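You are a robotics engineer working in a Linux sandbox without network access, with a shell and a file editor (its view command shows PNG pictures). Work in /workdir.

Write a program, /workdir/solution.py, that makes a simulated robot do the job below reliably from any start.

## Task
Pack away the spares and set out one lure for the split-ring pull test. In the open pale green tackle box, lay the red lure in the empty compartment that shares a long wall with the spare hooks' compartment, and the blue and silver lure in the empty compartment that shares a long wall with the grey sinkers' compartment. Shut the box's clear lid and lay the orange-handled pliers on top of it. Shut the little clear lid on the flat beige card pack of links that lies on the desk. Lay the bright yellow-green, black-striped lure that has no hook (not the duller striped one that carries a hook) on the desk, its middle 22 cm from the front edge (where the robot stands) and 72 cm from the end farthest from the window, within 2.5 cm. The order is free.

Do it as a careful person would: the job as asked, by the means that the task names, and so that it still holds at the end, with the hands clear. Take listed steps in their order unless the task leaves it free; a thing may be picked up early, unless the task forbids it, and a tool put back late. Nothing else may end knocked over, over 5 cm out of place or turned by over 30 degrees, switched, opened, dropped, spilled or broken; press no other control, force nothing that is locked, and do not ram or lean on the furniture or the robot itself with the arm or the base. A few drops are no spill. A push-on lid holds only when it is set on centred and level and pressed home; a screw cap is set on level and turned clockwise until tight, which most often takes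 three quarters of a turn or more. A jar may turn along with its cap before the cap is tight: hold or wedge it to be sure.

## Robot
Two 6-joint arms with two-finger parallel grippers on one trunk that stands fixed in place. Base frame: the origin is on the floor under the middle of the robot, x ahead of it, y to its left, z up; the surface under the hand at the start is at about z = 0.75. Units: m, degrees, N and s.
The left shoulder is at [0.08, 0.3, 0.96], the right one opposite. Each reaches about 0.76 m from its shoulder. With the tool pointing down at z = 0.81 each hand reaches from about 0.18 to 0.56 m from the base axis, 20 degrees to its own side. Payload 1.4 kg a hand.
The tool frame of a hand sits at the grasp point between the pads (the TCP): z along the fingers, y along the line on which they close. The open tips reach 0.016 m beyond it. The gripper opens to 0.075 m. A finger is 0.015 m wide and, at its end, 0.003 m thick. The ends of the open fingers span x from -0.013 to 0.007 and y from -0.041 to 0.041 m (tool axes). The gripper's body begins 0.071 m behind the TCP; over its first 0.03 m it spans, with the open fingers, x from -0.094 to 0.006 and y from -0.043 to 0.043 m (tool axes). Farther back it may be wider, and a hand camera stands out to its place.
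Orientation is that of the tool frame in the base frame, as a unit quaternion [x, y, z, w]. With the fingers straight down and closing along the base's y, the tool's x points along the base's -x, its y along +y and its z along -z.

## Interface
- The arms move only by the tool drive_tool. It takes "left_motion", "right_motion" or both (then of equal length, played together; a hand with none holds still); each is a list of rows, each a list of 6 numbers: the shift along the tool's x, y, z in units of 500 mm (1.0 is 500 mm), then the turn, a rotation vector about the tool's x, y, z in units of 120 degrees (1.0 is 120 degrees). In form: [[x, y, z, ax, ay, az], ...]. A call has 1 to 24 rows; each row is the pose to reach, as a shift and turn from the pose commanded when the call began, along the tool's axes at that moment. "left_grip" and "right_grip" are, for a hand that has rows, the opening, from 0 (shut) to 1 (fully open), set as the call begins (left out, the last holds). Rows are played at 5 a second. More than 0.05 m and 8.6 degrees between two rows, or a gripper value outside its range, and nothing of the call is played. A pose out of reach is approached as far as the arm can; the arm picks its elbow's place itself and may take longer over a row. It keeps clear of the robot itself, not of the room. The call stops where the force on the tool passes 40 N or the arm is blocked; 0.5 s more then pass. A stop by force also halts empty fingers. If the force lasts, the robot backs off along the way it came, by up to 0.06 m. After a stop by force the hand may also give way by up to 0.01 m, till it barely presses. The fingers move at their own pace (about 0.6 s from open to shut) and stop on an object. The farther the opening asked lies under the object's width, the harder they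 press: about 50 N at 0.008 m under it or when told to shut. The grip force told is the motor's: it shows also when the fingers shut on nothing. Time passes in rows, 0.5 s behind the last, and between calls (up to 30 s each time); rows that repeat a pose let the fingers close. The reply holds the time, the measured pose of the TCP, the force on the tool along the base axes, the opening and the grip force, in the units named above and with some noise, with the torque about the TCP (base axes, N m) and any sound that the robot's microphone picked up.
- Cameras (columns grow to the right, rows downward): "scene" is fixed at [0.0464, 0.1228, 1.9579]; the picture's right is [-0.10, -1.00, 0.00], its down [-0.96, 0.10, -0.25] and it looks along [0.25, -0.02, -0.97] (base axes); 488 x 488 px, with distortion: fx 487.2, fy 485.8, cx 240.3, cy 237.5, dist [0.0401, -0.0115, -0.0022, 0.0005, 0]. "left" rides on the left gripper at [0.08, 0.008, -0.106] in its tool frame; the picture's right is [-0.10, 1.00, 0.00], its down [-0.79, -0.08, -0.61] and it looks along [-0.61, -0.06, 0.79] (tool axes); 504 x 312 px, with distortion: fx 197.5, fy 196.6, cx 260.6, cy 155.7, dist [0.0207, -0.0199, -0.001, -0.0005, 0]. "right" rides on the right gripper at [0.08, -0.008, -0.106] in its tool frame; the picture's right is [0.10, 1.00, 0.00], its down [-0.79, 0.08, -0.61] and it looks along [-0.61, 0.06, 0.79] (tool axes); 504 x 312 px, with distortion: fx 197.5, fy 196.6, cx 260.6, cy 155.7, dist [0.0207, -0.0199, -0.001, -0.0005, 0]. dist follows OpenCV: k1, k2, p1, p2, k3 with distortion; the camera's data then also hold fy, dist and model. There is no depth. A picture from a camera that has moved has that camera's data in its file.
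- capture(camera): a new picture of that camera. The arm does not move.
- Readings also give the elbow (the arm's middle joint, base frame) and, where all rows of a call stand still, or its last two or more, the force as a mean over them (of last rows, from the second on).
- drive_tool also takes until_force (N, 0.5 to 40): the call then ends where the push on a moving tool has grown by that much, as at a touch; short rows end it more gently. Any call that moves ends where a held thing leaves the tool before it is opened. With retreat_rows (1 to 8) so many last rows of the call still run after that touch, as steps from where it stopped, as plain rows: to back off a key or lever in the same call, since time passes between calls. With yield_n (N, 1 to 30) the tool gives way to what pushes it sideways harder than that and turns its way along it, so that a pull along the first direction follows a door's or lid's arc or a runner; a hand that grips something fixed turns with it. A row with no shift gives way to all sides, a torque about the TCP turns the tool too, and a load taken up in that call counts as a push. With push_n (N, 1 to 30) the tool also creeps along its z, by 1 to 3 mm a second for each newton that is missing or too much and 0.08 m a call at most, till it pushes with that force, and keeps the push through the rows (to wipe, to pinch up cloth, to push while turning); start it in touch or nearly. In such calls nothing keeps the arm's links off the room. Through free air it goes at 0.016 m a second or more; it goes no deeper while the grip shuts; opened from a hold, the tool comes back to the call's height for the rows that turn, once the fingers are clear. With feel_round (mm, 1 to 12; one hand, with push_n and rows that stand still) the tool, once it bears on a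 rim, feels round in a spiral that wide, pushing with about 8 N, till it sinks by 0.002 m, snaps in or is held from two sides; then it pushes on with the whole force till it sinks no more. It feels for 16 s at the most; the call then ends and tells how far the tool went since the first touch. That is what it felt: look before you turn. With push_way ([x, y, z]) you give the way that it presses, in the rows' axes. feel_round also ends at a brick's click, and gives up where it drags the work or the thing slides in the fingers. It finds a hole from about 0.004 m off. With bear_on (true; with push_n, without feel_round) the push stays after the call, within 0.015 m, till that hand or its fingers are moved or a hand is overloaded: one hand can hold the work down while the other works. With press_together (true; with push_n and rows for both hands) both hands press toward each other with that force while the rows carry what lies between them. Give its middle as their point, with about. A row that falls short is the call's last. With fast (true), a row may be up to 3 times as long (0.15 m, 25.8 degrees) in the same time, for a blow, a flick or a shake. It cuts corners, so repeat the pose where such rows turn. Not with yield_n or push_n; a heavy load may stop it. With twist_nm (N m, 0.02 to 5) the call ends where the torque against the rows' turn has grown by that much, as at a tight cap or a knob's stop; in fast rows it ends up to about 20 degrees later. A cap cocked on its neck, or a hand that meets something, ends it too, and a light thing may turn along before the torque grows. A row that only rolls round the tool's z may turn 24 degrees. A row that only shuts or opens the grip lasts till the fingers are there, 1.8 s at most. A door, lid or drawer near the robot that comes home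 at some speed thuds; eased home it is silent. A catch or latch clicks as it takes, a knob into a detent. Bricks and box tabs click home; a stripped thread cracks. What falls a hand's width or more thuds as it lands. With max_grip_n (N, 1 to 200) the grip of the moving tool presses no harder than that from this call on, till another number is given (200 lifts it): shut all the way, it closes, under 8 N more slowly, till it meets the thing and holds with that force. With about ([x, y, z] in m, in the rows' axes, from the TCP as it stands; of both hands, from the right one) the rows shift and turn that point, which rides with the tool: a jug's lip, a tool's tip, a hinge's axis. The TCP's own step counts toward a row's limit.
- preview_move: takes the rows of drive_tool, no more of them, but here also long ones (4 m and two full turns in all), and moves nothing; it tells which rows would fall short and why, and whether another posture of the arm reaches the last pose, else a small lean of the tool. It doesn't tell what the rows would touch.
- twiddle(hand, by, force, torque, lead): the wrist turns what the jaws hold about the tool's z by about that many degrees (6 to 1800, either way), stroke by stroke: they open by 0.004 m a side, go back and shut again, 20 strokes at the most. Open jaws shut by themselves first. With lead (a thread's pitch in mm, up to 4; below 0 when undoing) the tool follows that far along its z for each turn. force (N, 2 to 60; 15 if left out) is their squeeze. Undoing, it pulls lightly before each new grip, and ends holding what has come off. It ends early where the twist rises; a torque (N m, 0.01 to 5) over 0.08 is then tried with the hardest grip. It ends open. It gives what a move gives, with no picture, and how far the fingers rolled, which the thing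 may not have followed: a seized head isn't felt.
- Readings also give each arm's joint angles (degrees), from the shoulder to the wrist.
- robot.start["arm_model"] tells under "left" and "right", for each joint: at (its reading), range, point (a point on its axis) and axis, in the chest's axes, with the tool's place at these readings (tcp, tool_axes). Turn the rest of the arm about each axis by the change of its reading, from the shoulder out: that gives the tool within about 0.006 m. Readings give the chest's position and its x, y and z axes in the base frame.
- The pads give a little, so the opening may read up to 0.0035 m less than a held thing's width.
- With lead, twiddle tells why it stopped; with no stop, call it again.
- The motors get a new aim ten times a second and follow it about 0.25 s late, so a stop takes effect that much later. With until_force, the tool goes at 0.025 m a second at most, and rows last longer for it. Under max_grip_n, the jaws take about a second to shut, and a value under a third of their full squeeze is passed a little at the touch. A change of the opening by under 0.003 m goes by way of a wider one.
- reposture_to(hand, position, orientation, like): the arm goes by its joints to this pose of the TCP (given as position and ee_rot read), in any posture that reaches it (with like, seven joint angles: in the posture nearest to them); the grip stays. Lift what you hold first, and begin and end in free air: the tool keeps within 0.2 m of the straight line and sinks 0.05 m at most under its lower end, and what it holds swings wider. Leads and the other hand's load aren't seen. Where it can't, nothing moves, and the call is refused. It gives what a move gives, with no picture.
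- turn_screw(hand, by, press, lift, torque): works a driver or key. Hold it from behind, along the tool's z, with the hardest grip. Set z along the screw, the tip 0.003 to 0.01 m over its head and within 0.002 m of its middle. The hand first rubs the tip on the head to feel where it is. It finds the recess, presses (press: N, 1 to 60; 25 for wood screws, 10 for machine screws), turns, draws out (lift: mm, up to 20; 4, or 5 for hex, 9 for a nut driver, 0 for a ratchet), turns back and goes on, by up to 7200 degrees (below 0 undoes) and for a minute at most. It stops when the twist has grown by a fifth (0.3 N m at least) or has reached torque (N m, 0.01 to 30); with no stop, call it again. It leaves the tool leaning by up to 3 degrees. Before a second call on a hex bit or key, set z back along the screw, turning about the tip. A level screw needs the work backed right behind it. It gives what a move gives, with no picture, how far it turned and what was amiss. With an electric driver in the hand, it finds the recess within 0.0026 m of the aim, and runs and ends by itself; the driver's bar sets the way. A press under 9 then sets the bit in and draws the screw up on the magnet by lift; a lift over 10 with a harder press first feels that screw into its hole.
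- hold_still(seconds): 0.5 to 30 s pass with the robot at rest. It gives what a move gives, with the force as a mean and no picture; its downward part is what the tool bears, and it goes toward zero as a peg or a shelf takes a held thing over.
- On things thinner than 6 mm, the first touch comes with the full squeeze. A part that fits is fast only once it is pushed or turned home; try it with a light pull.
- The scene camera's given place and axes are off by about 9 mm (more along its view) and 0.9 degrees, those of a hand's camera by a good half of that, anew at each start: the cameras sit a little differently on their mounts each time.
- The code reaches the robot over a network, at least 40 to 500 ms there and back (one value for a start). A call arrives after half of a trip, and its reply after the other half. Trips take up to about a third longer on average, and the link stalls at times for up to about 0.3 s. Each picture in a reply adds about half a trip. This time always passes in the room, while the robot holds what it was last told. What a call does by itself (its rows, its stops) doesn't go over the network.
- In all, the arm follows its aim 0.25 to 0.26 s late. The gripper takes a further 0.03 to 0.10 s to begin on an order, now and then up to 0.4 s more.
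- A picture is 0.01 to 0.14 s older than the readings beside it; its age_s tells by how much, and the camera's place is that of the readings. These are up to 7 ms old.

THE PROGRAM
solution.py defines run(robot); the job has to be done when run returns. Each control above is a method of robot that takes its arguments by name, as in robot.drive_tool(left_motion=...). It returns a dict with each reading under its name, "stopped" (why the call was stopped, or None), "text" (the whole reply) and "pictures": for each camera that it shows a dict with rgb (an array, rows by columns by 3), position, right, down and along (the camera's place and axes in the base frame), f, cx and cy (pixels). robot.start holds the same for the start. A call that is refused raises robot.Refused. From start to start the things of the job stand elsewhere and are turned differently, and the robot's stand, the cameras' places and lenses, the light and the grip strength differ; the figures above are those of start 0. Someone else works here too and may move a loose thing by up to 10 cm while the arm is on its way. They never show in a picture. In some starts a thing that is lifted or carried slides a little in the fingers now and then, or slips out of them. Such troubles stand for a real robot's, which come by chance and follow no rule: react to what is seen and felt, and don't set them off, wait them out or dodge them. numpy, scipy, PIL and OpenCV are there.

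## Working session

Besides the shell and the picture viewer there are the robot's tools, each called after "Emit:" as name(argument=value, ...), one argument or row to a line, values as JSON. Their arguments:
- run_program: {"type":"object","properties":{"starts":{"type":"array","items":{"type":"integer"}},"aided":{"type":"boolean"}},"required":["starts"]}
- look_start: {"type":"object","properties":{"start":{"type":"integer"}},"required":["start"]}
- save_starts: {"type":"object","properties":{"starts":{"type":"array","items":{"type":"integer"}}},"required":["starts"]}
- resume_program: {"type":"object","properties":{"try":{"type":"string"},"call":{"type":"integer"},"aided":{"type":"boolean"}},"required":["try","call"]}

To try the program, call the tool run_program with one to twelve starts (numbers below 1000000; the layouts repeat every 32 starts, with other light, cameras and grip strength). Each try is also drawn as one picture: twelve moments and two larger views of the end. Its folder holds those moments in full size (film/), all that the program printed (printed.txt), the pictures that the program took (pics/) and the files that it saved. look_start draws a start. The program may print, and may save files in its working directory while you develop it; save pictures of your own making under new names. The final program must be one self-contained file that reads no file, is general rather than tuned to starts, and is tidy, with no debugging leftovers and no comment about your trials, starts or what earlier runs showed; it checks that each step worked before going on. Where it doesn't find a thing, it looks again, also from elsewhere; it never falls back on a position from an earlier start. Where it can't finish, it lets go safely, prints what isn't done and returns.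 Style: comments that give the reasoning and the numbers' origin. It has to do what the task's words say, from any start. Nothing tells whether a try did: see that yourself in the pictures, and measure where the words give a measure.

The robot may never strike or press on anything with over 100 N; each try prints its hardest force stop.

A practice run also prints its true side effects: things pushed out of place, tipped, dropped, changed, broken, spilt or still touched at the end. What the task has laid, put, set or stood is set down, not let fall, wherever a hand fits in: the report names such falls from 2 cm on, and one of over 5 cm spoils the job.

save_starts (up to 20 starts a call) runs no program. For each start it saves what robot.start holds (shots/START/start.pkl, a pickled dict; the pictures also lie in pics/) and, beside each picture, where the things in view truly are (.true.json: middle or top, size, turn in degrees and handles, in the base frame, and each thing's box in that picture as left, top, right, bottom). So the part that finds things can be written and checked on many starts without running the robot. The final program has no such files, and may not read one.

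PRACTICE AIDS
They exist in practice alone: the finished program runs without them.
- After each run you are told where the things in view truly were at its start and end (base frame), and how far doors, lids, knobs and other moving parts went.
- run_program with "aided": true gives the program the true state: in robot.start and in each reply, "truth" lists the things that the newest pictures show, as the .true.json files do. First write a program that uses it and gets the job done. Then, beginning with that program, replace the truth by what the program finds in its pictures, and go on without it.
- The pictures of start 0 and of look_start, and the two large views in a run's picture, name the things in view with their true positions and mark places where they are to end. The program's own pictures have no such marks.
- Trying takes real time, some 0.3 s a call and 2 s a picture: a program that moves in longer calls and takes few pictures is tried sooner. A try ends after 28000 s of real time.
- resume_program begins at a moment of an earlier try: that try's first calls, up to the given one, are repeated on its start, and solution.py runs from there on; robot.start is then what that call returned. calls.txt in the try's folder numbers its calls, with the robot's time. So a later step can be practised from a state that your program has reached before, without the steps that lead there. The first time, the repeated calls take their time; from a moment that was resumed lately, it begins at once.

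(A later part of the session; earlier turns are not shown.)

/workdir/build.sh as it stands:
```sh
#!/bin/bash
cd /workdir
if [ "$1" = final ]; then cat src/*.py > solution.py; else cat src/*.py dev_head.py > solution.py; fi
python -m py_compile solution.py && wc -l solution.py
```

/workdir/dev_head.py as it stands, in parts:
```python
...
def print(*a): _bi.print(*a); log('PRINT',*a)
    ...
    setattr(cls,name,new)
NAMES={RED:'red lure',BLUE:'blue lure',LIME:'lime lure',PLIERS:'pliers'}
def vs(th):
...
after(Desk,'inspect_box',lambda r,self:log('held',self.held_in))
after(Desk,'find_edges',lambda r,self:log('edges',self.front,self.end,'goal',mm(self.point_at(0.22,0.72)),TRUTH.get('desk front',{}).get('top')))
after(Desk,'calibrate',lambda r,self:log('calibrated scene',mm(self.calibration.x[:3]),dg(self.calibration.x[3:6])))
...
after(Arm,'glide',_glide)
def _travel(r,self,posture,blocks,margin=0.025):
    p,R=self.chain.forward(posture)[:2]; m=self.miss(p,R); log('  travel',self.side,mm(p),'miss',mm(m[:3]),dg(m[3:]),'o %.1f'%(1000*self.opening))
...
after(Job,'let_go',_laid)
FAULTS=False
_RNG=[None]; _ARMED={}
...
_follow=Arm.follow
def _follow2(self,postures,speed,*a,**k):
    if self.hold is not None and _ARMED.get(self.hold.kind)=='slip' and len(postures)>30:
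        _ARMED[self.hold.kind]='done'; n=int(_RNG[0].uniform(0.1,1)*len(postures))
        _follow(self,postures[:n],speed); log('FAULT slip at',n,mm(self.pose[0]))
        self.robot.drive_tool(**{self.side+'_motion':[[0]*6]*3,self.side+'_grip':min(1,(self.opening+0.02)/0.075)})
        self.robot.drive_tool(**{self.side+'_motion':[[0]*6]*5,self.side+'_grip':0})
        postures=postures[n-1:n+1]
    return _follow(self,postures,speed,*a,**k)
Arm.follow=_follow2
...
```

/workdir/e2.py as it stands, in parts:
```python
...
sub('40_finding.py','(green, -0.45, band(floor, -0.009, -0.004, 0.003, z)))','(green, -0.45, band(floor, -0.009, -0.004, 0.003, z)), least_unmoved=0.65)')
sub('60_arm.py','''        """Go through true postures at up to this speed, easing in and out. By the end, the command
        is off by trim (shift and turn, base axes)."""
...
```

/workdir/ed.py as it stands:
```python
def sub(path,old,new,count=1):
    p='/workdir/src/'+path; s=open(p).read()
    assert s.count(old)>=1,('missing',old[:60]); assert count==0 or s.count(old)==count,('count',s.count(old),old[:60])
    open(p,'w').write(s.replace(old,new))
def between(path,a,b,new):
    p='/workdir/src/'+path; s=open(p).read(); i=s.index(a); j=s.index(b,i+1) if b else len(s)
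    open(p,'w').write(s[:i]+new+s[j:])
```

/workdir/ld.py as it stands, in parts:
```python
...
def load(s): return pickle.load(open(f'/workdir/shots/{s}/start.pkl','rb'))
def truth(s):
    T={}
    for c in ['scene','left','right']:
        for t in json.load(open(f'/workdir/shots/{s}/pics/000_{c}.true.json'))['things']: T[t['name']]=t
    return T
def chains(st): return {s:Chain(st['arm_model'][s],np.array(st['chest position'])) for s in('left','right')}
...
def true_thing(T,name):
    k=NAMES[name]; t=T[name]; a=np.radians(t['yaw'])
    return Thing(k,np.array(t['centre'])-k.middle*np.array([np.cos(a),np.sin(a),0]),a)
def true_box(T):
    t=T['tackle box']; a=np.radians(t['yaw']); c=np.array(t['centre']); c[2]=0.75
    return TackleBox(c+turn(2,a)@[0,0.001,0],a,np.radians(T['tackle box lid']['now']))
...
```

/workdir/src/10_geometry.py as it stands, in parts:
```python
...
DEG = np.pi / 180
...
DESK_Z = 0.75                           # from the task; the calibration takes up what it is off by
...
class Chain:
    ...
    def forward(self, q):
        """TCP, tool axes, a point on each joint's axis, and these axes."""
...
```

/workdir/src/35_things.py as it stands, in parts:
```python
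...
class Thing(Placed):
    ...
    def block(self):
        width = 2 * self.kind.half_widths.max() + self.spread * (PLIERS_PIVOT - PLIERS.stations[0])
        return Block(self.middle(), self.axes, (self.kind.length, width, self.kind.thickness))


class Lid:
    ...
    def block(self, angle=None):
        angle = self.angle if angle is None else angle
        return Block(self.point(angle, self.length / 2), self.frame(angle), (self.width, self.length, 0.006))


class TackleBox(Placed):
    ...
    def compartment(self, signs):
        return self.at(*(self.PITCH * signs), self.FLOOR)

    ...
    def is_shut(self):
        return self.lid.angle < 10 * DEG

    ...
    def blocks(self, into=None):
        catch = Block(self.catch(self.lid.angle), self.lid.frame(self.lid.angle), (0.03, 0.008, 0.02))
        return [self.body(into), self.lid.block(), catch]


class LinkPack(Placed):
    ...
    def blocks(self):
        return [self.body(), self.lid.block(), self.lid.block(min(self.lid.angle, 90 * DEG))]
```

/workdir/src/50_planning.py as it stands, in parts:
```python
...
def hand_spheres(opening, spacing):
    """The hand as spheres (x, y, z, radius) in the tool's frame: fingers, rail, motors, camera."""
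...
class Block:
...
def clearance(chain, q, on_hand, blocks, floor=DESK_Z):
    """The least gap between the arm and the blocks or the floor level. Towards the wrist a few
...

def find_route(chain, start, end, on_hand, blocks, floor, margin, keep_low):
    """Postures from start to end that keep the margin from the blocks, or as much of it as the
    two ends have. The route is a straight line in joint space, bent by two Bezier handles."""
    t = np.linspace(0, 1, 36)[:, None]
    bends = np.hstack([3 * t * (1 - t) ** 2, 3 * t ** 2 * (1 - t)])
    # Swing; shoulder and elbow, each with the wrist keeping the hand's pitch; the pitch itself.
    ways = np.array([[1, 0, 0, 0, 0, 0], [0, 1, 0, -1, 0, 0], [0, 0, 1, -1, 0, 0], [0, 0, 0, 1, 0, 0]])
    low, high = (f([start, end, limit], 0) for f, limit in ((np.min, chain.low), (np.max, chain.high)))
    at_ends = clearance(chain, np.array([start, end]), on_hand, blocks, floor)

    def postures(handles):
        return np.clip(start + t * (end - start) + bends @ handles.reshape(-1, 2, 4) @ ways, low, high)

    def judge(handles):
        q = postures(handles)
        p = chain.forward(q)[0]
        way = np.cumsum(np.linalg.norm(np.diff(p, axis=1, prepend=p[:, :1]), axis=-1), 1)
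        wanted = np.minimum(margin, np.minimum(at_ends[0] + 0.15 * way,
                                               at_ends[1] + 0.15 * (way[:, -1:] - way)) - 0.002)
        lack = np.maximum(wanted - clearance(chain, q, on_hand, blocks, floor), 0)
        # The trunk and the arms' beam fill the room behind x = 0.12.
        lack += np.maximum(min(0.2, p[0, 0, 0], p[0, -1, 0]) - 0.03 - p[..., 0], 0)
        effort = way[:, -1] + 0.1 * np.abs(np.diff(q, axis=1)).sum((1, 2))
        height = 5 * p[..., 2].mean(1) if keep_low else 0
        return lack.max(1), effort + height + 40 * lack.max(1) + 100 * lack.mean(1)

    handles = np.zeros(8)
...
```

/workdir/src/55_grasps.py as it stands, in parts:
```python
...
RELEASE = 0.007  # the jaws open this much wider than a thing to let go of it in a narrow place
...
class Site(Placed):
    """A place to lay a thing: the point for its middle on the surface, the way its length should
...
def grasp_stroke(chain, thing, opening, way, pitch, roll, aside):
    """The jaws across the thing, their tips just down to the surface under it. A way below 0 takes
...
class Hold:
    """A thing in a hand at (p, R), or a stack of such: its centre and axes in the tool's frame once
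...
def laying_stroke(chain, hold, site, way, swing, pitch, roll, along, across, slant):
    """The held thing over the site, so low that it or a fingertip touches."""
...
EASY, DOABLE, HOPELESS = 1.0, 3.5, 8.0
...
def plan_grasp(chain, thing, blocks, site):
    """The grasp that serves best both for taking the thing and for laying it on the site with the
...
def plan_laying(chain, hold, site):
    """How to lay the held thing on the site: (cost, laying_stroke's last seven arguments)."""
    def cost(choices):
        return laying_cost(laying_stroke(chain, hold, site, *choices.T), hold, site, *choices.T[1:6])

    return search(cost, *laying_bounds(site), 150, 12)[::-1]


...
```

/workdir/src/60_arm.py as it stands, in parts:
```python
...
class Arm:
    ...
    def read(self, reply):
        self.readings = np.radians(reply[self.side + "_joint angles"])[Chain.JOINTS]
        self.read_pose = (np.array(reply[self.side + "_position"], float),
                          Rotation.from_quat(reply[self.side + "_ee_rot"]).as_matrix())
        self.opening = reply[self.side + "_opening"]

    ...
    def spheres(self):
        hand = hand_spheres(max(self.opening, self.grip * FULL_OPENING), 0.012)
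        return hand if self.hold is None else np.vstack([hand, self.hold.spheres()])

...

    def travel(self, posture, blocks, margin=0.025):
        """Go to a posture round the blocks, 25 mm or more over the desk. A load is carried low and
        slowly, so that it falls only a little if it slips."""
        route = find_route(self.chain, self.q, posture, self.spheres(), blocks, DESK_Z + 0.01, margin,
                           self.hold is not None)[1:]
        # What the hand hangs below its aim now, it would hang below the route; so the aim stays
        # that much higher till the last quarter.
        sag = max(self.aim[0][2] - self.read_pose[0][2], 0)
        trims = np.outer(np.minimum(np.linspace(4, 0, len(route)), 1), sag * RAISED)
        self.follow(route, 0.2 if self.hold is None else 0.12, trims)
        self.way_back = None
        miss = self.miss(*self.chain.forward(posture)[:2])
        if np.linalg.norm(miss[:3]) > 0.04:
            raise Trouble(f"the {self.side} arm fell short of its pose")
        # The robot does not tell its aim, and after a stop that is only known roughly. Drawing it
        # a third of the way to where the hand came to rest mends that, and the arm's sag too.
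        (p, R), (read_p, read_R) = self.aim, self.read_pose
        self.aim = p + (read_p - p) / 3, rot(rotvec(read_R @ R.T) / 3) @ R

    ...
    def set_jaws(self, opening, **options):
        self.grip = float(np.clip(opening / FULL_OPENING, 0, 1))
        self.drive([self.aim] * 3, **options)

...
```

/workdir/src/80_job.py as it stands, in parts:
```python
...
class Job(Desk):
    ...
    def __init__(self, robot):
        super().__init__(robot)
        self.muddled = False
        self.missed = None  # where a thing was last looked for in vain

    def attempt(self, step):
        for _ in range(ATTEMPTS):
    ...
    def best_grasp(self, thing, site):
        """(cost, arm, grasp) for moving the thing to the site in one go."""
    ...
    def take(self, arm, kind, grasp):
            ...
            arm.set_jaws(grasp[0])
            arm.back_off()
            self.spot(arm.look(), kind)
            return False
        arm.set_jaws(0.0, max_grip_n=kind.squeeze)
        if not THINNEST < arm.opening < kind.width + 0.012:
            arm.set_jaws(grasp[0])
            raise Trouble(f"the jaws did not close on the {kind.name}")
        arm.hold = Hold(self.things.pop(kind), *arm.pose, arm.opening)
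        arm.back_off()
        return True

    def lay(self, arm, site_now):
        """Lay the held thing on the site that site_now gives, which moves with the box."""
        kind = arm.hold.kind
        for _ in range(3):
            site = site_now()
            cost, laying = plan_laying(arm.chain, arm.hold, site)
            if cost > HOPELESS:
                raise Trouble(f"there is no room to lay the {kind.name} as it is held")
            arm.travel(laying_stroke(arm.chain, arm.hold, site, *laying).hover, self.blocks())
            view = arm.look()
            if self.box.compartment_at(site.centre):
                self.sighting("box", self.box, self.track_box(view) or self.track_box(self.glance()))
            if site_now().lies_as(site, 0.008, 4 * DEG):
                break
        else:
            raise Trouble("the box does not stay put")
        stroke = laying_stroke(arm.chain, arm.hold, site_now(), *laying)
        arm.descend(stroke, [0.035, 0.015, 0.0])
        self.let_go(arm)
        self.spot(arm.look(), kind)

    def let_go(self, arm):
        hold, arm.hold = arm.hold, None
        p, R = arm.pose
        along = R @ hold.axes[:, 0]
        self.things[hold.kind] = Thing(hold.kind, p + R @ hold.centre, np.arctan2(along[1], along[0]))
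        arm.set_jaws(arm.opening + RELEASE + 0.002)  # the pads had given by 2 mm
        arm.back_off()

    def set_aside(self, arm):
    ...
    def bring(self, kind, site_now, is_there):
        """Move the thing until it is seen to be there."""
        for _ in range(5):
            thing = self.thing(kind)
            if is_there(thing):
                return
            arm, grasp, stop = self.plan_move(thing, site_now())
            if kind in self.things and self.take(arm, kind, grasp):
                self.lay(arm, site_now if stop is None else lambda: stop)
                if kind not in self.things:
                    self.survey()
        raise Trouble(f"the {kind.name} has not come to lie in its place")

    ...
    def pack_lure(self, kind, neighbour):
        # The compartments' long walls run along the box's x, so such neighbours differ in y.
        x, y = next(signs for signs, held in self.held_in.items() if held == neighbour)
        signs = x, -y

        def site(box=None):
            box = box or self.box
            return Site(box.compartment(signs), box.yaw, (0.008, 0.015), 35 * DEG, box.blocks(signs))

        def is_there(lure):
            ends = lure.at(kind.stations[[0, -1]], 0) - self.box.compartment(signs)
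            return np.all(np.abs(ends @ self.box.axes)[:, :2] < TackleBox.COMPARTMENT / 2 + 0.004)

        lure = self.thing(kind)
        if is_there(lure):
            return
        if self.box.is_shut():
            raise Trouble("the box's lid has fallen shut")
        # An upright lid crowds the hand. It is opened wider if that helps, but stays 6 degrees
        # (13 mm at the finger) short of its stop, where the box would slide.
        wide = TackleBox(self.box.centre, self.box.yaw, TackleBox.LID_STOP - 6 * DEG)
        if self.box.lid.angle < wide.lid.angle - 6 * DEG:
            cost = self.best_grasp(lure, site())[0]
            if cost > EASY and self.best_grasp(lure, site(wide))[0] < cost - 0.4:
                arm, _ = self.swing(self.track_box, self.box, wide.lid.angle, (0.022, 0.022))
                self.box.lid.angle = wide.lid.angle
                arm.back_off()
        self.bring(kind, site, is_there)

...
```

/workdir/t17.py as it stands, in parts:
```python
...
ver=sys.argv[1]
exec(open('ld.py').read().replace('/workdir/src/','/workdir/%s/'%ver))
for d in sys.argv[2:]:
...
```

View /workdir/runs/014_start23/film.png

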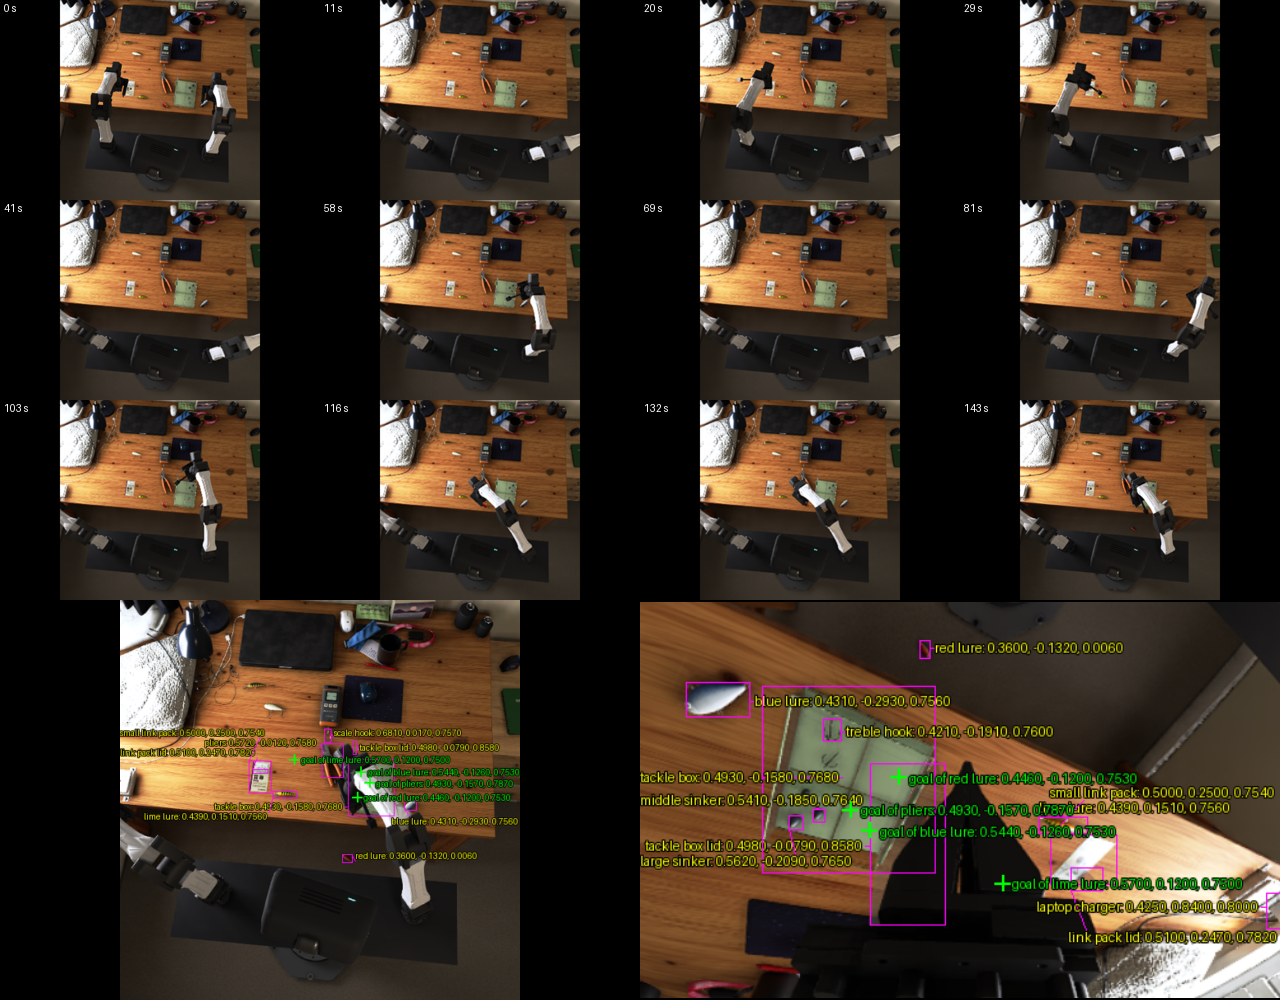

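```bash
cd /workdir && grep -n "\.travel(" src/*.py | cut -c1-150; cp -r src src_old; cat > e3.py <<'EOF'
from ed import *
sub('50_planning.py','''def find_route(chain, start, end, on_hand, blocks, floor, margin, keep_low):
    """Postures from start to end that keep the margin from the blocks, or as much of it as the
    two ends have. The route is a straight line in joint space, bent by two Bezier handles."""
''','''def find_route(chain, start, end, on_hand, blocks, edge):
    """Postures from start to end that keep 25 mm from the blocks and 35 mm from the desk, or as much
    of that as the two ends do. The route is a straight line in joint space, bent by two Bezier
    handles. With a load, edge is the desk's front edge: the route then keeps low and 45 mm inside
    it, so that what slips falls only a little way, and onto the desk."""
    margin, floor = 0.025, DESK_Z + 0.01
''')
sub('50_planning.py','''        height = 5 * p[..., 2].mean(1) if keep_low else 0
        return lack.max(1), effort + height + 40 * lack.max(1) + 100 * lack.mean(1)
''','''        if edge is not None:
            effort += np.mean(5 * p[..., 2] + 60 * np.maximum(0.045 - (p - edge[0]) @ edge[1], 0), 1)
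        return lack.max(1), effort + 40 * lack.max(1) + 100 * lack.mean(1)
''')
sub('60_arm.py','''    def travel(self, posture, blocks, margin=0.025):
        """Go to a posture round the blocks, 25 mm or more over the desk. A load is carried low and
        slowly, so that it falls only a little if it slips."""
        route = find_route(self.chain, self.q, posture, self.spheres(), blocks, DESK_Z + 0.01, margin,
                           self.hold is not None)[1:]
''','''    def travel(self, posture, blocks, edge=None):
        """Go to a posture by find_route's way, more slowly with a load."""
        route = find_route(self.chain, self.q, posture, self.spheres(), blocks, edge)[1:]
''')
sub('80_job.py','*laying).hover, self.blocks())','*laying).hover, self.blocks(), self.front)')
sub('80_job.py','''        self.missed = None  # where a thing was last looked for in vain
''','''        self.missed = None  # where a thing was last looked for in vain
        self.laid = set()  # the kinds that a hand has set down, and not taken since
''')
sub('80_job.py','''        arm.hold = Hold(self.things.pop(kind), *arm.pose, arm.opening)
''','''        arm.hold = Hold(self.things.pop(kind), *arm.pose, arm.opening)
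        self.laid.discard(kind)
''')
sub('80_job.py','''        arm.set_jaws(arm.opening + RELEASE + 0.002)  # the pads had given by 2 mm
''','''        arm.set_jaws(arm.opening + RELEASE + 0.002)  # the pads had given by 2 mm
        self.laid.add(hold.kind)
''')
sub('80_job.py','''        """Move the thing until it is seen to be there."""
        for _ in range(5):
            thing = self.thing(kind)
            if is_there(thing):
                return
''','''        """Move the thing until it is seen to be there. What has slipped and merely fallen there is
        laid afresh, if a hand fits in."""
        for _ in range(5):
            thing = self.thing(kind)
            if is_there(thing) and (kind in self.laid or self.best_grasp(thing, site_now())[0] > DOABLE):
                return
''')
sub('80_job.py','''        if is_there(lure):
            return
        if self.box.is_shut():
''','''        if is_there(lure) and (kind in self.laid or self.box.is_shut()):
            return
        if self.box.is_shut():
''')
s=open('dev_head.py').read()
s=s.replace("def _travel(r,self,posture,blocks,margin=0.025):","def _travel(r,self,posture,blocks,edge=None):")
s=s.replace("def _follow2(self,postures,speed,*a,**k):","def _follow2(self,postures,speed,trim=np.zeros(6),**k):")
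s=s.replace("_follow(self,postures[:n],speed); log","_follow(self,postures[:n],speed,trim[:n]); log")
s=s.replace("        postures=postures[n-1:n+1]\n    return _follow(self,postures,speed,*a,**k)","        postures=postures[n-1:n+1]; trim=trim[n-1:n+1]\n    return _follow(self,postures,speed,trim,**k)")
s=s.replace("n=int(_RNG[0].uniform(0.1,1)*len(postures))","n=int(_RNG[0].uniform(0.4,1)*len(postures))")
open('dev_head.py','w').write(s)
EOF
python e3.py && ./build.sh && ls shots | wc -l && cat > t19.py <<'EOF'
import sys
ver=sys.argv[1]
exec(open('ld.py').read().replace('/workdir/src/','/workdir/%s/'%ver))
for s in range(32):
    try: st=load(s); T=truth(s); box=true_box(T); C=chains(st); th={n:true_thing(T,n) for n in NAMES if n in T}; fx=T['desk front']['top'][0]-0.135
    except Exception as e: continue
    edge=(np.array([fx,0,0.75]),np.array([1.,0,0])); out=[]
    for n,signs in (('red lure',(-1,1)),):
        if n not in th: continue
        t=th[n]; others=[o.block() for m,o in th.items() if m!=n]
        site=Site(box.compartment(signs),box.yaw,(0.008,0.015),35*DEG,box.blocks(signs))
        cost,g,c=min(((*plan_grasp(c,t,box.blocks()+others,site),c) for c in C.values()),key=lambda x:x[0])
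        if cost>4: out.append('cost %.1f'%cost); continue
        sk=grasp_stroke(c,t,*g); h=Hold(t,sk.p,sk.R,0.027); l=plan_laying(c,h,site)[1]; e=laying_stroke(c,h,site,*l)
        sp=np.vstack([hand_spheres(0.027,0.012),h.spheres()]); bl=box.blocks()+others
        try:
            r=find_route(c,sk.hover,e.hover,sp,bl,edge) if ver=='src' else find_route(c,sk.hover,e.hover,sp,bl,DESK_Z+0.01,0.025,True)
            p=c.forward(r)[0]; out.append('in %3.0f up %3.0f gap %2.0f'%(1000*(p[:,0].min()-fx),1000*(p[:,2].max()-0.75),1000*clearance(c,r[6:-6],sp,bl).min()))
        except Trouble: out.append('NOROUTE')
    print(s,*out,flush=True)
EOF
export OMP_NUM_THREADS=1; (timeout 500 python t19.py src_old > o1.txt 2>&1 & timeout 500 python t19.py src > o2.txt 2>&1; wait); paste o1.txt o2.txt
```

```text
src/60_arm.py:119:            self.travel(self.parking, blocks)
src/70_desk.py:68:                arm.travel(posture, self.blocks())
src/70_desk.py:97:                arm.travel(arm.chain.inverse(np.array([x, arm.sign * y, 1.0]), axes)[0], [HEADROOM])
src/80_job.py:84:        arm.travel(grasp_stroke(arm.chain, planned, *grasp).hover, self.blocks())
src/80_job.py:117:            arm.travel(laying_stroke(arm.chain, arm.hold, site, *laying).hover, self.blocks())
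src/80_job.py:171:            arm.travel(push.q[0], self.blocks())
2171 solution.py
32
0 in  35 up  87 gap 23	0 in  35 up  87 gap 23
1 in  65 up  79 gap 18	1 in  70 up  80 gap 16
2 in  47 up  81 gap 25	2 in  47 up  80 gap 20
3 in  70 up  79 gap 20	3 in  70 up  80 gap 21
4 in  64 up  79 gap 22	4 in  64 up  84 gap 25
5 in  81 up  81 gap 26	5 in  81 up  82 gap 25
6 in  73 up  82 gap 25	6 in  73 up  86 gap 26
7 in  36 up  81 gap 20	7 in  36 up  82 gap 16
8 in  69 up  82 gap 25	8 in  69 up  84 gap 25
9 in  91 up  83 gap 24	9 in  96 up  83 gap 23
10 in  77 up  79 gap 15	10 in  77 up  80 gap 20
11 in  18 up  85 gap 26	11 in  49 up 110 gap 17
12 in -33 up 199 gap 25	12 in  51 up 234 gap 26
13 in  30 up  82 gap 25	13 in  30 up  83 gap 26
14 in  67 up  79 gap 14	14 in  67 up  78 gap 15
15 in  50 up  81 gap 25	15 in  50 up  82 gap 25
16 in  58 up  85 gap 25	16 in  58 up  84 gap 25
17 in  30 up  84 gap 25	17 in  30 up  85 gap 26
18 in  53 up  80 gap 20	18 in  53 up  85 gap 25
19 in -27 up 158 gap 25	19 in  51 up 229 gap 25
20 in  67 up  78 gap 15	20 in  67 up  81 gap 24
21 in -68 up 157 gap 25	21 in  45 up 232 gap 25
22 in  30 up  79 gap 20	22 in  30 up  78 gap 20
23 in -47 up 128 gap 25	23 in  43 up 235 gap 25
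24 in  34 up  79 gap 20	24 in  34 up  79 gap 20
25 in  62 up  80 gap 14	25 in  62 up  79 gap 16
26 in  64 up  81 gap 23	26 in  64 up  81 gap 23
27 in -106 up 121 gap 21	27 in  39 up 242 gap 25
28 in  56 up  77 gap 17	28 in  56 up  79 gap 26
29 in -101 up  96 gap 28	29 in  57 up 232 gap 23
30 in  37 up  80 gap 21	30 in  37 up  81 gap 22
31 in -44 up  85 gap 26	31 in  44 up 214 gap 25
```

```bash
cd /workdir && rm -rf src_old && ./build.sh && sed -i 's/^FAULTS=False/FAULTS=True/' solution.py && tail -32 solution.py | head -26
```

```text
2171 solution.py
after(Job,'swing',lambda r,self,track,owner,end,overlap:log('swung',r[0].side,mm(r[1].p[-1]),'miss',mm(r[0].miss(r[1].p[-1],r[1].R[-1])[:3])))
def _laid(r,self,arm):
    k=[k for k in self.things][-1]; self.dev_laid=self.things[k]; log('  laid',k.name,vs(self.things[k]))
after(Job,'let_go',_laid)
FAULTS=True
_RNG=[None]; _ARMED={}
_take=Job.take
def _take2(self,arm,kind,grasp):
    r=_take(self,arm,kind,grasp)
    if r and FAULTS and kind not in _ARMED:
        g=_RNG[0]; _ARMED[kind]=f=g.choice(['slip','slip','slide','slide','none'])
        if f=='slide':
            d=np.array([g.uniform(-0.012,0.012),0,g.uniform(-0.006,0)]); a=g.uniform(-10,10)*DEG
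            arm.hold.centre=arm.hold.centre+d; arm.hold.axes=turn(1,a)@arm.hold.axes; log('FAULT slide',mm(d),dg(a))
    return r
Job.take=_take2
_follow=Arm.follow
def _follow2(self,postures,speed,trim=np.zeros(6),**k):
    if self.hold is not None and _ARMED.get(self.hold.kind)=='slip' and len(postures)>30:
        _ARMED[self.hold.kind]='done'; n=int(_RNG[0].uniform(0.4,1)*len(postures))
        _follow(self,postures[:n],speed,trim[:n]); log('FAULT slip at',n,mm(self.pose[0]))
        self.robot.drive_tool(**{self.side+'_motion':[[0]*6]*3,self.side+'_grip':min(1,(self.opening+0.02)/0.075)})
        self.robot.drive_tool(**{self.side+'_motion':[[0]*6]*5,self.side+'_grip':0})
        postures=postures[n-1:n+1]; trim=trim[n-1:n+1]
    return _follow(self,postures,speed,trim,**k)
Arm.follow=_follow2
```

Emit:
run_program(
  starts=[19,20,21,22,23],
  aided=true,
)

```text
start 19: the program ran to its end; ended at 397 s after 142 calls; force stops 0; side effects: none; picture: runs/015_start19/film.png
truly, at the start (base frame, m): red lure middle [0.412, 0.038, 0.756], turned -90.0 degrees; back left tackle box compartment top [0.47, -0.062, 0.753], turned -10.0 degrees; blue lure middle [0.462, -0.286, 0.756], turned 147.0 degrees; back right tackle box compartment top [0.566, -0.079, 0.753], turned -10.0 degrees; tackle box lid middle [0.526, -0.027, 0.858], turned to 95.0 degrees (shut 0.0, open 115.0); link pack lid middle [0.51, 0.297, 0.782], turned to 100.0 degrees (shut 0.0, open 170.0); pliers middle [0.564, 0.109, 0.758], turned -79.0 degrees; tackle box middle [0.512, -0.105, 0.768], turned -10.0 degrees; lime lure middle [0.44, 0.187, 0.756], turned -90.0 degrees; desk front top [0.485, 0.07, 0.75], turned -90.0 degrees; small link pack middle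 [0.5, 0.3, 0.754], turned -90.0 degrees; large sinker middle [0.574, -0.164, 0.765], turned -10.0 degrees; middle sinker middle [0.557, -0.138, 0.764], turned -10.0 degrees; tackle box catch middle [0.526, -0.029, 0.931], turned to -0.0 degrees (shut 0.0, open 30.0); scale hook middle [0.681, 0.067, 0.757], turned to -0.1 degrees (shut -100.0, open 100.0); shad lure middle [0.784, 0.281, 0.757], turned -99.0 degrees
truly, at the end (base frame, m): red lure middle [0.481, -0.057, 0.759], turned 172.0 degrees; back left tackle box compartment top [0.471, -0.062, 0.753], turned -10.0 degrees; blue lure middle [0.573, -0.073, 0.759], turned 172.0 degrees; back right tackle box compartment top [0.567, -0.08, 0.753], turned -10.0 degrees; tackle box lid middle [0.513, -0.105, 0.788], turned to -0.0 degrees (shut 0.0, open 115.0); link pack lid middle [0.543, 0.298, 0.76], turned to -0.0 degrees (shut 0.0, open 170.0); pliers middle [0.505, -0.105, 0.797], turned -22.0 degrees; tackle box middle [0.513, -0.105, 0.768], turned -10.0 degrees; lime lure middle [0.571, 0.172, 0.756], turned 89.0 degrees; desk front top [0.485, 0.07, 0.75], turned -90.0 degrees; laptop charger middle [0.425, 0.89, 0.8], turned -90.0 degrees
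truly, parts that move: tackle box lid turns from 0 (shut) to 115 (open) degrees: 95 at the start, -0 to 95.8 on the way, -0 at the end; link pack lid turns from 0 (shut) to 170 (open) degrees: 100 at the start, -0 to 100 on the way, -0 at the end; tackle box catch turns from 0 (shut) to 30 (open) degrees: -0 at the start, -0 to 4 on the way, -0 at the end; scale hook turns from -100 (shut) to 100 (open) degrees: -0.1 at the start, -0.1 to -0.1 on the way, -0.1 at the end; battery lid turns from 0 (shut) to 120 (open) degrees: -0 at the start, -0 to -0 on the way, -0 at the end; scale power button slides from 0 (shut) to 2 (open) mm: -0 at the start, -0 to -0 on the way, -0 at the end; scale unit button slides from 0 (shut) to 2 (open) mm: -0 at the start, -0 to -0 on the way, -0 at the end; scale ring turns from -100 (shut) to 100 (open) degrees: 15.1 at the start, 15.1 to 15.1 on the way, 15.1 at the end
Trouble: the pliers slipped out of the fingers.

start 20: the program ran to its end; ended at 511 s after 169 calls; force stops 0; side effects: none; picture: runs/015_start20/film.png
truly, at the start (base frame, m): red lure middle [0.366, 0.052, 0.756], turned 93.0 degrees; back left tackle box compartment top [0.456, -0.121, 0.753], turned -110.0 degrees; blue lure middle [0.408, -0.333, 0.756], turned 4.0 degrees; back right tackle box compartment top [0.422, -0.213, 0.753], turned -110.0 degrees; tackle box lid middle [0.481, -0.182, 0.858], turned to 95.0 degrees (shut 0.0, open 115.0); link pack lid middle [0.46, 0.297, 0.782], turned to 100.0 degrees (shut 0.0, open 170.0); pliers middle [0.564, 0.147, 0.758], turned 44.0 degrees; tackle box middle [0.406, -0.155, 0.768], turned -110.0 degrees; lime lure middle [0.413, 0.178, 0.756], turned -90.0 degrees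; desk front top [0.435, 0.07, 0.75], turned -90.0 degrees; small link pack middle [0.45, 0.3, 0.754], turned -90.0 degrees; large sinker middle [0.337, -0.206, 0.765], turned -110.0 degrees; middle sinker middle [0.366, -0.193, 0.764], turned -110.0 degrees; small sinker middle [0.356, -0.163, 0.762], turned -110.0 degrees; tackle box catch middle [0.478, -0.181, 0.931], turned to -0.0 degrees (shut 0.0, open 30.0); treble hook middle [0.392, -0.112, 0.76], turned -130.0 degrees
truly, at the end (base frame, m): red lure middle [0.463, -0.117, 0.758], turned 61.0 degrees; back left tackle box compartment top [0.456, -0.12, 0.753], turned -110.0 degrees; blue lure middle [0.424, -0.217, 0.758], turned -108.0 degrees; back right tackle box compartment top [0.422, -0.212, 0.753], turned -110.0 degrees; tackle box lid middle [0.406, -0.154, 0.788], turned to -0.0 degrees (shut 0.0, open 115.0); link pack lid middle [0.493, 0.297, 0.76], turned to -0.0 degrees (shut 0.0, open 170.0); pliers middle [0.417, -0.16, 0.797], turned 69.0 degrees; tackle box middle [0.406, -0.154, 0.768], turned -110.0 degrees; lime lure middle [0.522, 0.163, 0.756], turned -90.0 degrees; desk front top [0.435, 0.07, 0.75], turned -90.0 degrees; laptop charger middle [0.375, 0.89, 0.8], turned -90.0 degrees; small link pack middle [0.457, 0.3, 0.754], turned -89.0 degrees
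truly, parts that move: tackle box lid turns from 0 (shut) to 115 (open) degrees: 95 at the start, -0 to 115 on the way, -0 at the end; link pack lid turns from 0 (shut) to 170 (open) degrees: 100 at the start, -0 to 100 on the way, -0 at the end; tackle box catch turns from 0 (shut) to 30 (open) degrees: -0 at the start, -0 to 6.7 on the way, -0 at the end; scale hook turns from -100 (shut) to 100 (open) degrees: -0.1 at the start, -0.1 to -0.1 on the way, -0.1 at the end; battery lid turns from 0 (shut) to 120 (open) degrees: -0 at the start, -0 to -0 on the way, -0 at the end; scale power button slides from 0 (shut) to 2 (open) mm: -0 at the start, -0 to -0 on the way, -0 at the end; scale zero button slides from 0 (shut) to 2 (open) mm: -0 at the start, -0 to -0 on the way, -0 at the end; scale ring turns from -100 (shut) to 100 (open) degrees: 15.1 at the start, 15.1 to 15.1 on the way, 15.1 at the end
Trouble: the red lure slipped out of the fingers.
Trouble: the blue and silver lure slipped out of the fingers.
Trouble: the pliers slipped out of the fingers.

start 21: the program ran to its end; ended at 487 s after 162 calls; force stops 0; side effects: none; picture: runs/015_start21/film.png
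truly, at the start (base frame, m): red lure middle [0.402, 0.033, 0.756], turned -173.0 degrees; back left tackle box compartment top [0.439, -0.116, 0.753], turned 10.0 degrees; blue lure middle [0.451, -0.418, 0.756], turned 88.0 degrees; back right tackle box compartment top [0.535, -0.099, 0.753], turned 10.0 degrees; tackle box lid middle [0.479, -0.064, 0.858], turned to 95.0 degrees (shut 0.0, open 115.0); link pack lid middle [0.51, 0.247, 0.782], turned to 100.0 degrees (shut 0.0, open 170.0); pliers middle [0.558, 0.093, 0.758], turned -7.0 degrees; tackle box middle [0.493, -0.142, 0.768], turned 10.0 degrees; lime lure middle [0.438, 0.119, 0.756], turned -90.0 degrees; desk front top [0.485, 0.02, 0.75], turned -90.0 degrees; treble hook middle [0.431, -0.191, 0.76], turned 20.0 degrees; small link pack middle [0.5, 0.25, 0.754], turned -90.0 degrees; small sinker middle [0.526, -0.181, 0.762], turned 10.0 degrees; middle sinker middle [0.547, -0.157, 0.764], turned 10.0 degrees; large sinker middle [0.572, -0.175, 0.765], turned 10.0 degrees; tackle box catch middle [0.479, -0.066, 0.931], turned to -0.0 degrees (shut 0.0, open 30.0)
truly, at the end (base frame, m): red lure middle [0.449, -0.115, 0.759], turned -167.0 degrees; back left tackle box compartment top [0.439, -0.119, 0.753], turned 11.0 degrees; blue lure middle [0.539, -0.1, 0.759], turned -167.0 degrees; back right tackle box compartment top [0.535, -0.101, 0.753], turned 11.0 degrees; tackle box lid middle [0.494, -0.144, 0.788], turned to -0.0 degrees (shut 0.0, open 115.0); link pack lid middle [0.542, 0.247, 0.76], turned to -0.0 degrees (shut 0.0, open 170.0); pliers middle [0.476, -0.132, 0.797], turned -139.0 degrees; tackle box middle [0.494, -0.144, 0.768], turned 11.0 degrees; lime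 lure middle [0.575, 0.124, 0.756], turned 90.0 degrees; desk front top [0.485, 0.02, 0.75], turned -90.0 degrees; laptop charger middle [0.425, 0.84, 0.8], turned -90.0 degrees
truly, parts that move: tackle box lid turns from 0 (shut) to 115 (open) degrees: 95 at the start, -0 to 115 on the way, -0 at the end; link pack lid turns from 0 (shut) to 170 (open) degrees: 100 at the start, -0 to 100 on the way, -0 at the end; tackle box catch turns from 0 (shut) to 30 (open) degrees: -0 at the start, -0 to 5.3 on the way, -0 at the end; scale hook turns from -100 (shut) to 100 (open) degrees: -0.1 at the start, -0.1 to -0.1 on the way, -0.1 at the end; battery lid turns from 0 (shut) to 120 (open) degrees: -0 at the start, -0 to -0 on the way, -0 at the end; scale unit button slides from 0 (shut) to 2 (open) mm: -0 at the start, -0 to -0 on the way, -0 at the end; scale power button slides from 0 (shut) to 2 (open) mm: -0 at the start, -0 to -0 on the way, -0 at the end; scale zero button slides from 0 (shut) to 2 (open) mm: -0 at the start, -0 to -0 on the way, -0 at the end
Trouble: the blue and silver lure slipped out of the fingers.
Trouble: the blue and silver lure slipped out of the fingers.

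start 22: the program ran to its end; ended at 530 s after 166 calls; force stops 0; side effects: tackle box was pushed out of place; picture: runs/015_start22/film.png
truly, at the start (base frame, m): red lure middle [0.3, 0.129, 0.756], turned 5.0 degrees; back left tackle box compartment top [0.394, 0.015, 0.753], turned -69.0 degrees; blue lure middle [0.346, -0.305, 0.756], turned 105.0 degrees; back right tackle box compartment top [0.429, -0.077, 0.753], turned -69.0 degrees; tackle box lid middle [0.453, -0.015, 0.858], turned to 95.0 degrees (shut 0.0, open 115.0); link pack lid middle [0.41, 0.347, 0.782], turned to 100.0 degrees (shut 0.0, open 170.0); pliers middle [0.415, 0.194, 0.758], turned -102.0 degrees; tackle box middle [0.379, -0.043, 0.768], turned -69.0 degrees; lime lure middle [0.34, 0.228, 0.756], turned -90.0 degrees; desk front top [0.385, 0.12, 0.75], turned -90.0 degrees; link pack catch middle [0.41, 0.347, 0.801], turned to -0.0 degrees (shut 0.0, open 30.0); small link pack middle [0.4, 0.35, 0.754], turned -90.0 degrees; large sinker middle [0.361, -0.127, 0.765], turned -69.0 degrees; middle sinker middle [0.374, -0.099, 0.764], turned -69.0 degrees; small sinker middle [0.347, -0.082, 0.762], turned -69.0 degrees; scale hook middle [0.581, 0.117, 0.757], turned to -0.1 degrees (shut -100.0, open 100.0)
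truly, at the end (base frame, m): red lure middle [0.46, 0.024, 0.759], turned -80.0 degrees; back left tackle box compartment top [0.459, 0.028, 0.753], turned -76.0 degrees; blue lure middle [0.489, -0.078, 0.759], turned 103.0 degrees; back right tackle box compartment top [0.483, -0.067, 0.753], turned -76.0 degrees; tackle box lid middle [0.437, -0.028, 0.788], turned to -0.0 degrees (shut 0.0, open 115.0); link pack lid middle [0.441, 0.346, 0.76], turned to -0.0 degrees (shut 0.0, open 170.0); pliers middle [0.415, 0.194, 0.758], turned -102.0 degrees; tackle box middle [0.437, -0.028, 0.768], turned -76.0 degrees; lime lure middle [0.464, 0.221, 0.758], turned -114.0 degrees; desk front top [0.385, 0.12, 0.75], turned -90.0 degrees; small link pack middle [0.405, 0.35, 0.754], turned -91.0 degrees
truly, parts that move: tackle box lid turns from 0 (shut) to 115 (open) degrees: 95 at the start, -0 to 106.4 on the way, -0 at the end; link pack lid turns from 0 (shut) to 170 (open) degrees: 100 at the start, -0 to 100 on the way, -0 at the end; link pack catch turns from 0 (shut) to 30 (open) degrees: -0 at the start, -0 to -0 on the way, -0 at the end; scale hook turns from -100 (shut) to 100 (open) degrees: -0.1 at the start, -0.1 to -0.1 on the way, -0.1 at the end; tackle box catch turns from 0 (shut) to 30 (open) degrees: -0 at the start, -0 to 0.8 on the way, -0 at the end; battery lid turns from 0 (shut) to 120 (open) degrees: -0 at the start, -0 to -0 on the way, -0 at the end; scale power button slides from 0 (shut) to 2 (open) mm: -0 at the start, -0 to -0 on the way, -0 at the end; scale unit button slides from 0 (shut) to 2 (open) mm: -0 at the start, -0 to -0 on the way, -0 at the end
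Trouble: the lid did not go home.
Trouble: the lid did not go home.
Trouble: cannot see the lid in the place expected.
Trouble: the lid does not stay put.
Trouble: the lid does not stay put.
Trouble: the yellow-green lure slipped out of the fingers.
Not done: shut the box.
Not done: lay the pliers on its lid.

start 23: the program ran to its end; ended at 435 s after 129 calls; force stops 0; side effects: lure red was dropped, not set down; picture: runs/015_start23/film.png
truly, at the start (base frame, m): red lure middle [0.397, -0.012, 0.756], turned 52.0 degrees; back left tackle box compartment top [0.446, -0.12, 0.753], turned -3.0 degrees; blue lure middle [0.431, -0.293, 0.756], turned 133.0 degrees; back right tackle box compartment top [0.544, -0.126, 0.753], turned -3.0 degrees; tackle box lid middle [0.498, -0.079, 0.858], turned to 95.0 degrees (shut 0.0, open 115.0); link pack lid middle [0.51, 0.247, 0.782], turned to 100.0 degrees (shut 0.0, open 170.0); pliers middle [0.572, -0.012, 0.758], turned 23.0 degrees; tackle box middle [0.493, -0.158, 0.768], turned -3.0 degrees; lime lure middle [0.439, 0.151, 0.756], turned -90.0 degrees; desk front top [0.485, 0.02, 0.75], turned -90.0 degrees; treble hook middle [0.421, -0.191, 0.76], turned 7.0 degrees; small link pack middle [0.5, 0.25, 0.754], turned -90.0 degrees; middle sinker middle [0.541, -0.185, 0.764], turned -3.0 degrees; large sinker middle [0.562, -0.209, 0.765], turned -3.0 degrees; tackle box catch middle [0.497, -0.081, 0.931], turned to -0.0 degrees (shut 0.0, open 30.0); shad lure middle [0.784, 0.231, 0.757], turned -99.0 degrees
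truly, at the end (base frame, m): red lure middle [0.435, -0.136, 0.759], turned -20.0 degrees; back left tackle box compartment top [0.446, -0.12, 0.753], turned -4.0 degrees; blue lure middle [0.541, -0.126, 0.759], turned -179.0 degrees; back right tackle box compartment top [0.544, -0.126, 0.753], turned -4.0 degrees; tackle box lid middle [0.493, -0.158, 0.788], turned to -0.0 degrees (shut 0.0, open 115.0); link pack lid middle [0.542, 0.245, 0.76], turned to -0.0 degrees (shut 0.0, open 170.0); pliers middle [0.484, -0.159, 0.797], turned -5.0 degrees; tackle box middle [0.493, -0.158, 0.768], turned -4.0 degrees; lime lure middle [0.569, 0.112, 0.756], turned 91.0 degrees; desk front top [0.485, 0.02, 0.75], turned -90.0 degrees
truly, parts that move: tackle box lid turns from 0 (shut) to 115 (open) degrees: 95 at the start, -0 to 115 on the way, -0 at the end; link pack lid turns from 0 (shut) to 170 (open) degrees: 100 at the start, -0 to 100 on the way, -0 at the end; tackle box catch turns from 0 (shut) to 30 (open) degrees: -0 at the start, -0 to 4.3 on the way, -0 at the end; scale hook turns from -100 (shut) to 100 (open) degrees: -0.1 at the start, -0.1 to -0.1 on the way, -0.1 at the end; battery lid turns from 0 (shut) to 120 (open) degrees: -0 at the start, -0 to -0 on the way, -0 at the end; load stem slides from -1 (shut) to 6 (open) mm: -0 at the start, -0 to -0 on the way, -0 at the end; scale zero button slides from 0 (shut) to 2 (open) mm: -0 at the start, -0 to -0 on the way, -0 at the end; link pack catch turns from 0 (shut) to 30 (open) degrees: -0 at the start, -0 to -0 on the way, -0 at the end
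Trouble: the red lure slipped out of the fingers.
```

```bash
cd /workdir && awk '{ $1=""; print }' runs/015_start22/log.txt | sed -n '/===== shut_box/,/===== shut_pack/p' | grep -vE "pack \(|glance|jaws|spot|look " | sed -e 's/ -truth/ T/' | cut -c1-130 | head -48
```

```text
 c70 t196 ===== shut_box
 c71 t202 travel right (200.0 -580.0 1000.0) miss (-0.7 1.3 0.1) (0.4 -0.2 0.4) o 37.0
 c72 t202 box ('(376.0 -52.3 750.0)', '(290.2)', '(107.0)', '0.87') T (-4.0 -9.3) (-1.8) 106.4
 c73 t202 box ('(376.1 -52.3 750.0)', '(290.3)', '(107.0)', '0.87') T (-3.9 -9.3) (-1.7) 106.4
 c73 t202 box ('(376.1 -52.3 750.0)', '(290.2)', '(107.0)', '0.87') T (-3.9 -9.3) (-1.8) 106.4
 c73 t202 plan_push 0.12
 c73 t202 plan_push 0.12
 c75 t219 travel left (503.7 8.7 914.8) miss (0.2 -3.0 -3.2) (-0.4 0.1 -0.2) o 0.0
 c76 t219 box ('(378.1 -53.5 750.0)', '(289.3)', '(106.0)', '0.78') T (-1.9 -10.5) (-2.7) 106.4
 c78 t228 call drive_tool ['heard: thud']
 c78 t228 swung left (322.6 -64.1 805.2) miss (-3.1 -1.2 -3.3)
 c79 t230 glide left (322.6 -64.1 791.2) miss (-3.0 -0.9 -16.8) (0.3 0.3 0.2) F [-0.5, 0.2, 6.6] o 0.0
 c80 t232 glide left (322.6 -64.1 777.2) miss (-2.8 -0.8 -30.1) (0.2 0.3 0.2) F [2.0, -1.6, 12.2] o 0.0
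 c80 t232 PRINT Trouble: the lid did not go home.
 c80 t232 == recover
 c81 t235 glide left (322.6 -64.1 845.2) miss (-1.6 -3.6 5.0) (-1.2 -0.7 0.2) F [1.6, -0.8, -3.1] o 0.0
 c82 t241 travel left (200.0 580.0 1000.0) miss (-2.8 2.5 6.8) (0.9 -0.7 0.5) o 0.0
 c83 t241 box ('(377.6 -53.1 750.0)', '(290.2)', '(106.0)', '0.85') T (-2.4 -10.1) (-1.8) -0.0
 c84 t241 box ('(377.5 -53.0 750.0)', '(290.4)', '(106.0)', '0.85') T (-2.5 -10.0) (-1.6) -0.0
 c85 t241 box ('(377.4 -53.1 750.0)', '(290.3)', '(106.0)', '0.85') T (-2.6 -10.1) (-1.7) -0.0
 c85 t241 box ('(377.4 -53.1 750.0)', '(290.3)', '(106.0)', '0.85') T (-2.6 -10.1) (-1.7) -0.0
 c86 t260 travel right (365.6 -41.3 922.0) miss (-0.4 -0.3 -3.0) (-0.0 0.7 -0.1) o 37.0
 c87 t260 box ('(375.5 -53.4 750.0)', '(290.5)', '(0.0)', '0.79') T (-4.5 -10.4) (-1.5) -0.0
 c87 t260 plan_push 4.03
 c87 t260 plan_push 4.03
 c89 t270 travel right (312.9 -70.2 800.4) miss (-2.8 -1.1 -5.3) (0.8 1.2 0.1) o 0.0
 c90 t270 box ('(374.6 -56.0 750.0)', '(291.0)', '(0.0)', '0.81') T (-5.4 -13.0) (-1.0) -0.0
 c91 t274 swung right (325.0 -72.4 803.0) miss (-0.2 2.3 -5.0)
 c92 t276 glide right (325.0 -72.4 789.0) miss (-0.1 1.9 -18.1) (0.6 1.0 0.1) F [-3.9, -3.5, 10.6] o 0.0
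 c93 t278 glide right (325.0 -72.4 775.0) miss (-0.4 1.9 -31.0) (0.8 0.7 0.2) F [-4.1, -3.4, 17.5] o 0.0
 c93 t278 PRINT Trouble: the lid did not go home.
 c93 t278 == recover
 c94 t281 glide right (325.0 -72.4 843.0) miss (3.6 2.4 1.3) (1.0 -0.8 0.1) F [0.5, -0.1, -2.0] o 0.0
 c95 t285 travel right (200.0 -580.0 1000.0) miss (-2.8 1.3 5.8) (-0.4 -0.5 -0.5) o 0.0
 c96 t285 box ('(376.9 -54.0 750.0)', '(290.2)', '(0.0)', '0.85') T (-3.1 -11.0) (-1.8) -0.0
 c96 t285 plan_push 4.05
 c96 t285 plan_push 4.03
 c99 t300 travel left (314.2 -72.6 800.2) miss (-7.7 -8.9 -6.0) (-1.2 1.3 -1.0) o 0.0
 c100 t300 box ('(376.0 -61.9 750.0)', '(293.2)', '(0.0)', '0.75') T (-6.0 -9.9) (0.2) -0.0
 c100 t300 plan_push 4.03
 c100 t300 plan_push 4.05
 c102 t311 travel left (200.0 580.0 1000.0) miss (-5.4 0.9 9.2) (0.3 -0.9 0.7) o 0.0
 c104 t317 travel right (319.5 -74.4 800.4) miss (1.5 -0.9 -1.0) (-0.6 -0.6 -0.0) o 0.0
 c105 t317 box None
 c106 t317 box None
 c106 t317 PRINT Trouble: cannot see the lid in the place expected.
 c106 t317 == recover
 c107 t323 travel right (200.0 -580.0 1000.0) miss (0.8 0.7 1.8) (-0.2 -0.7 0.4) o 0.0
```

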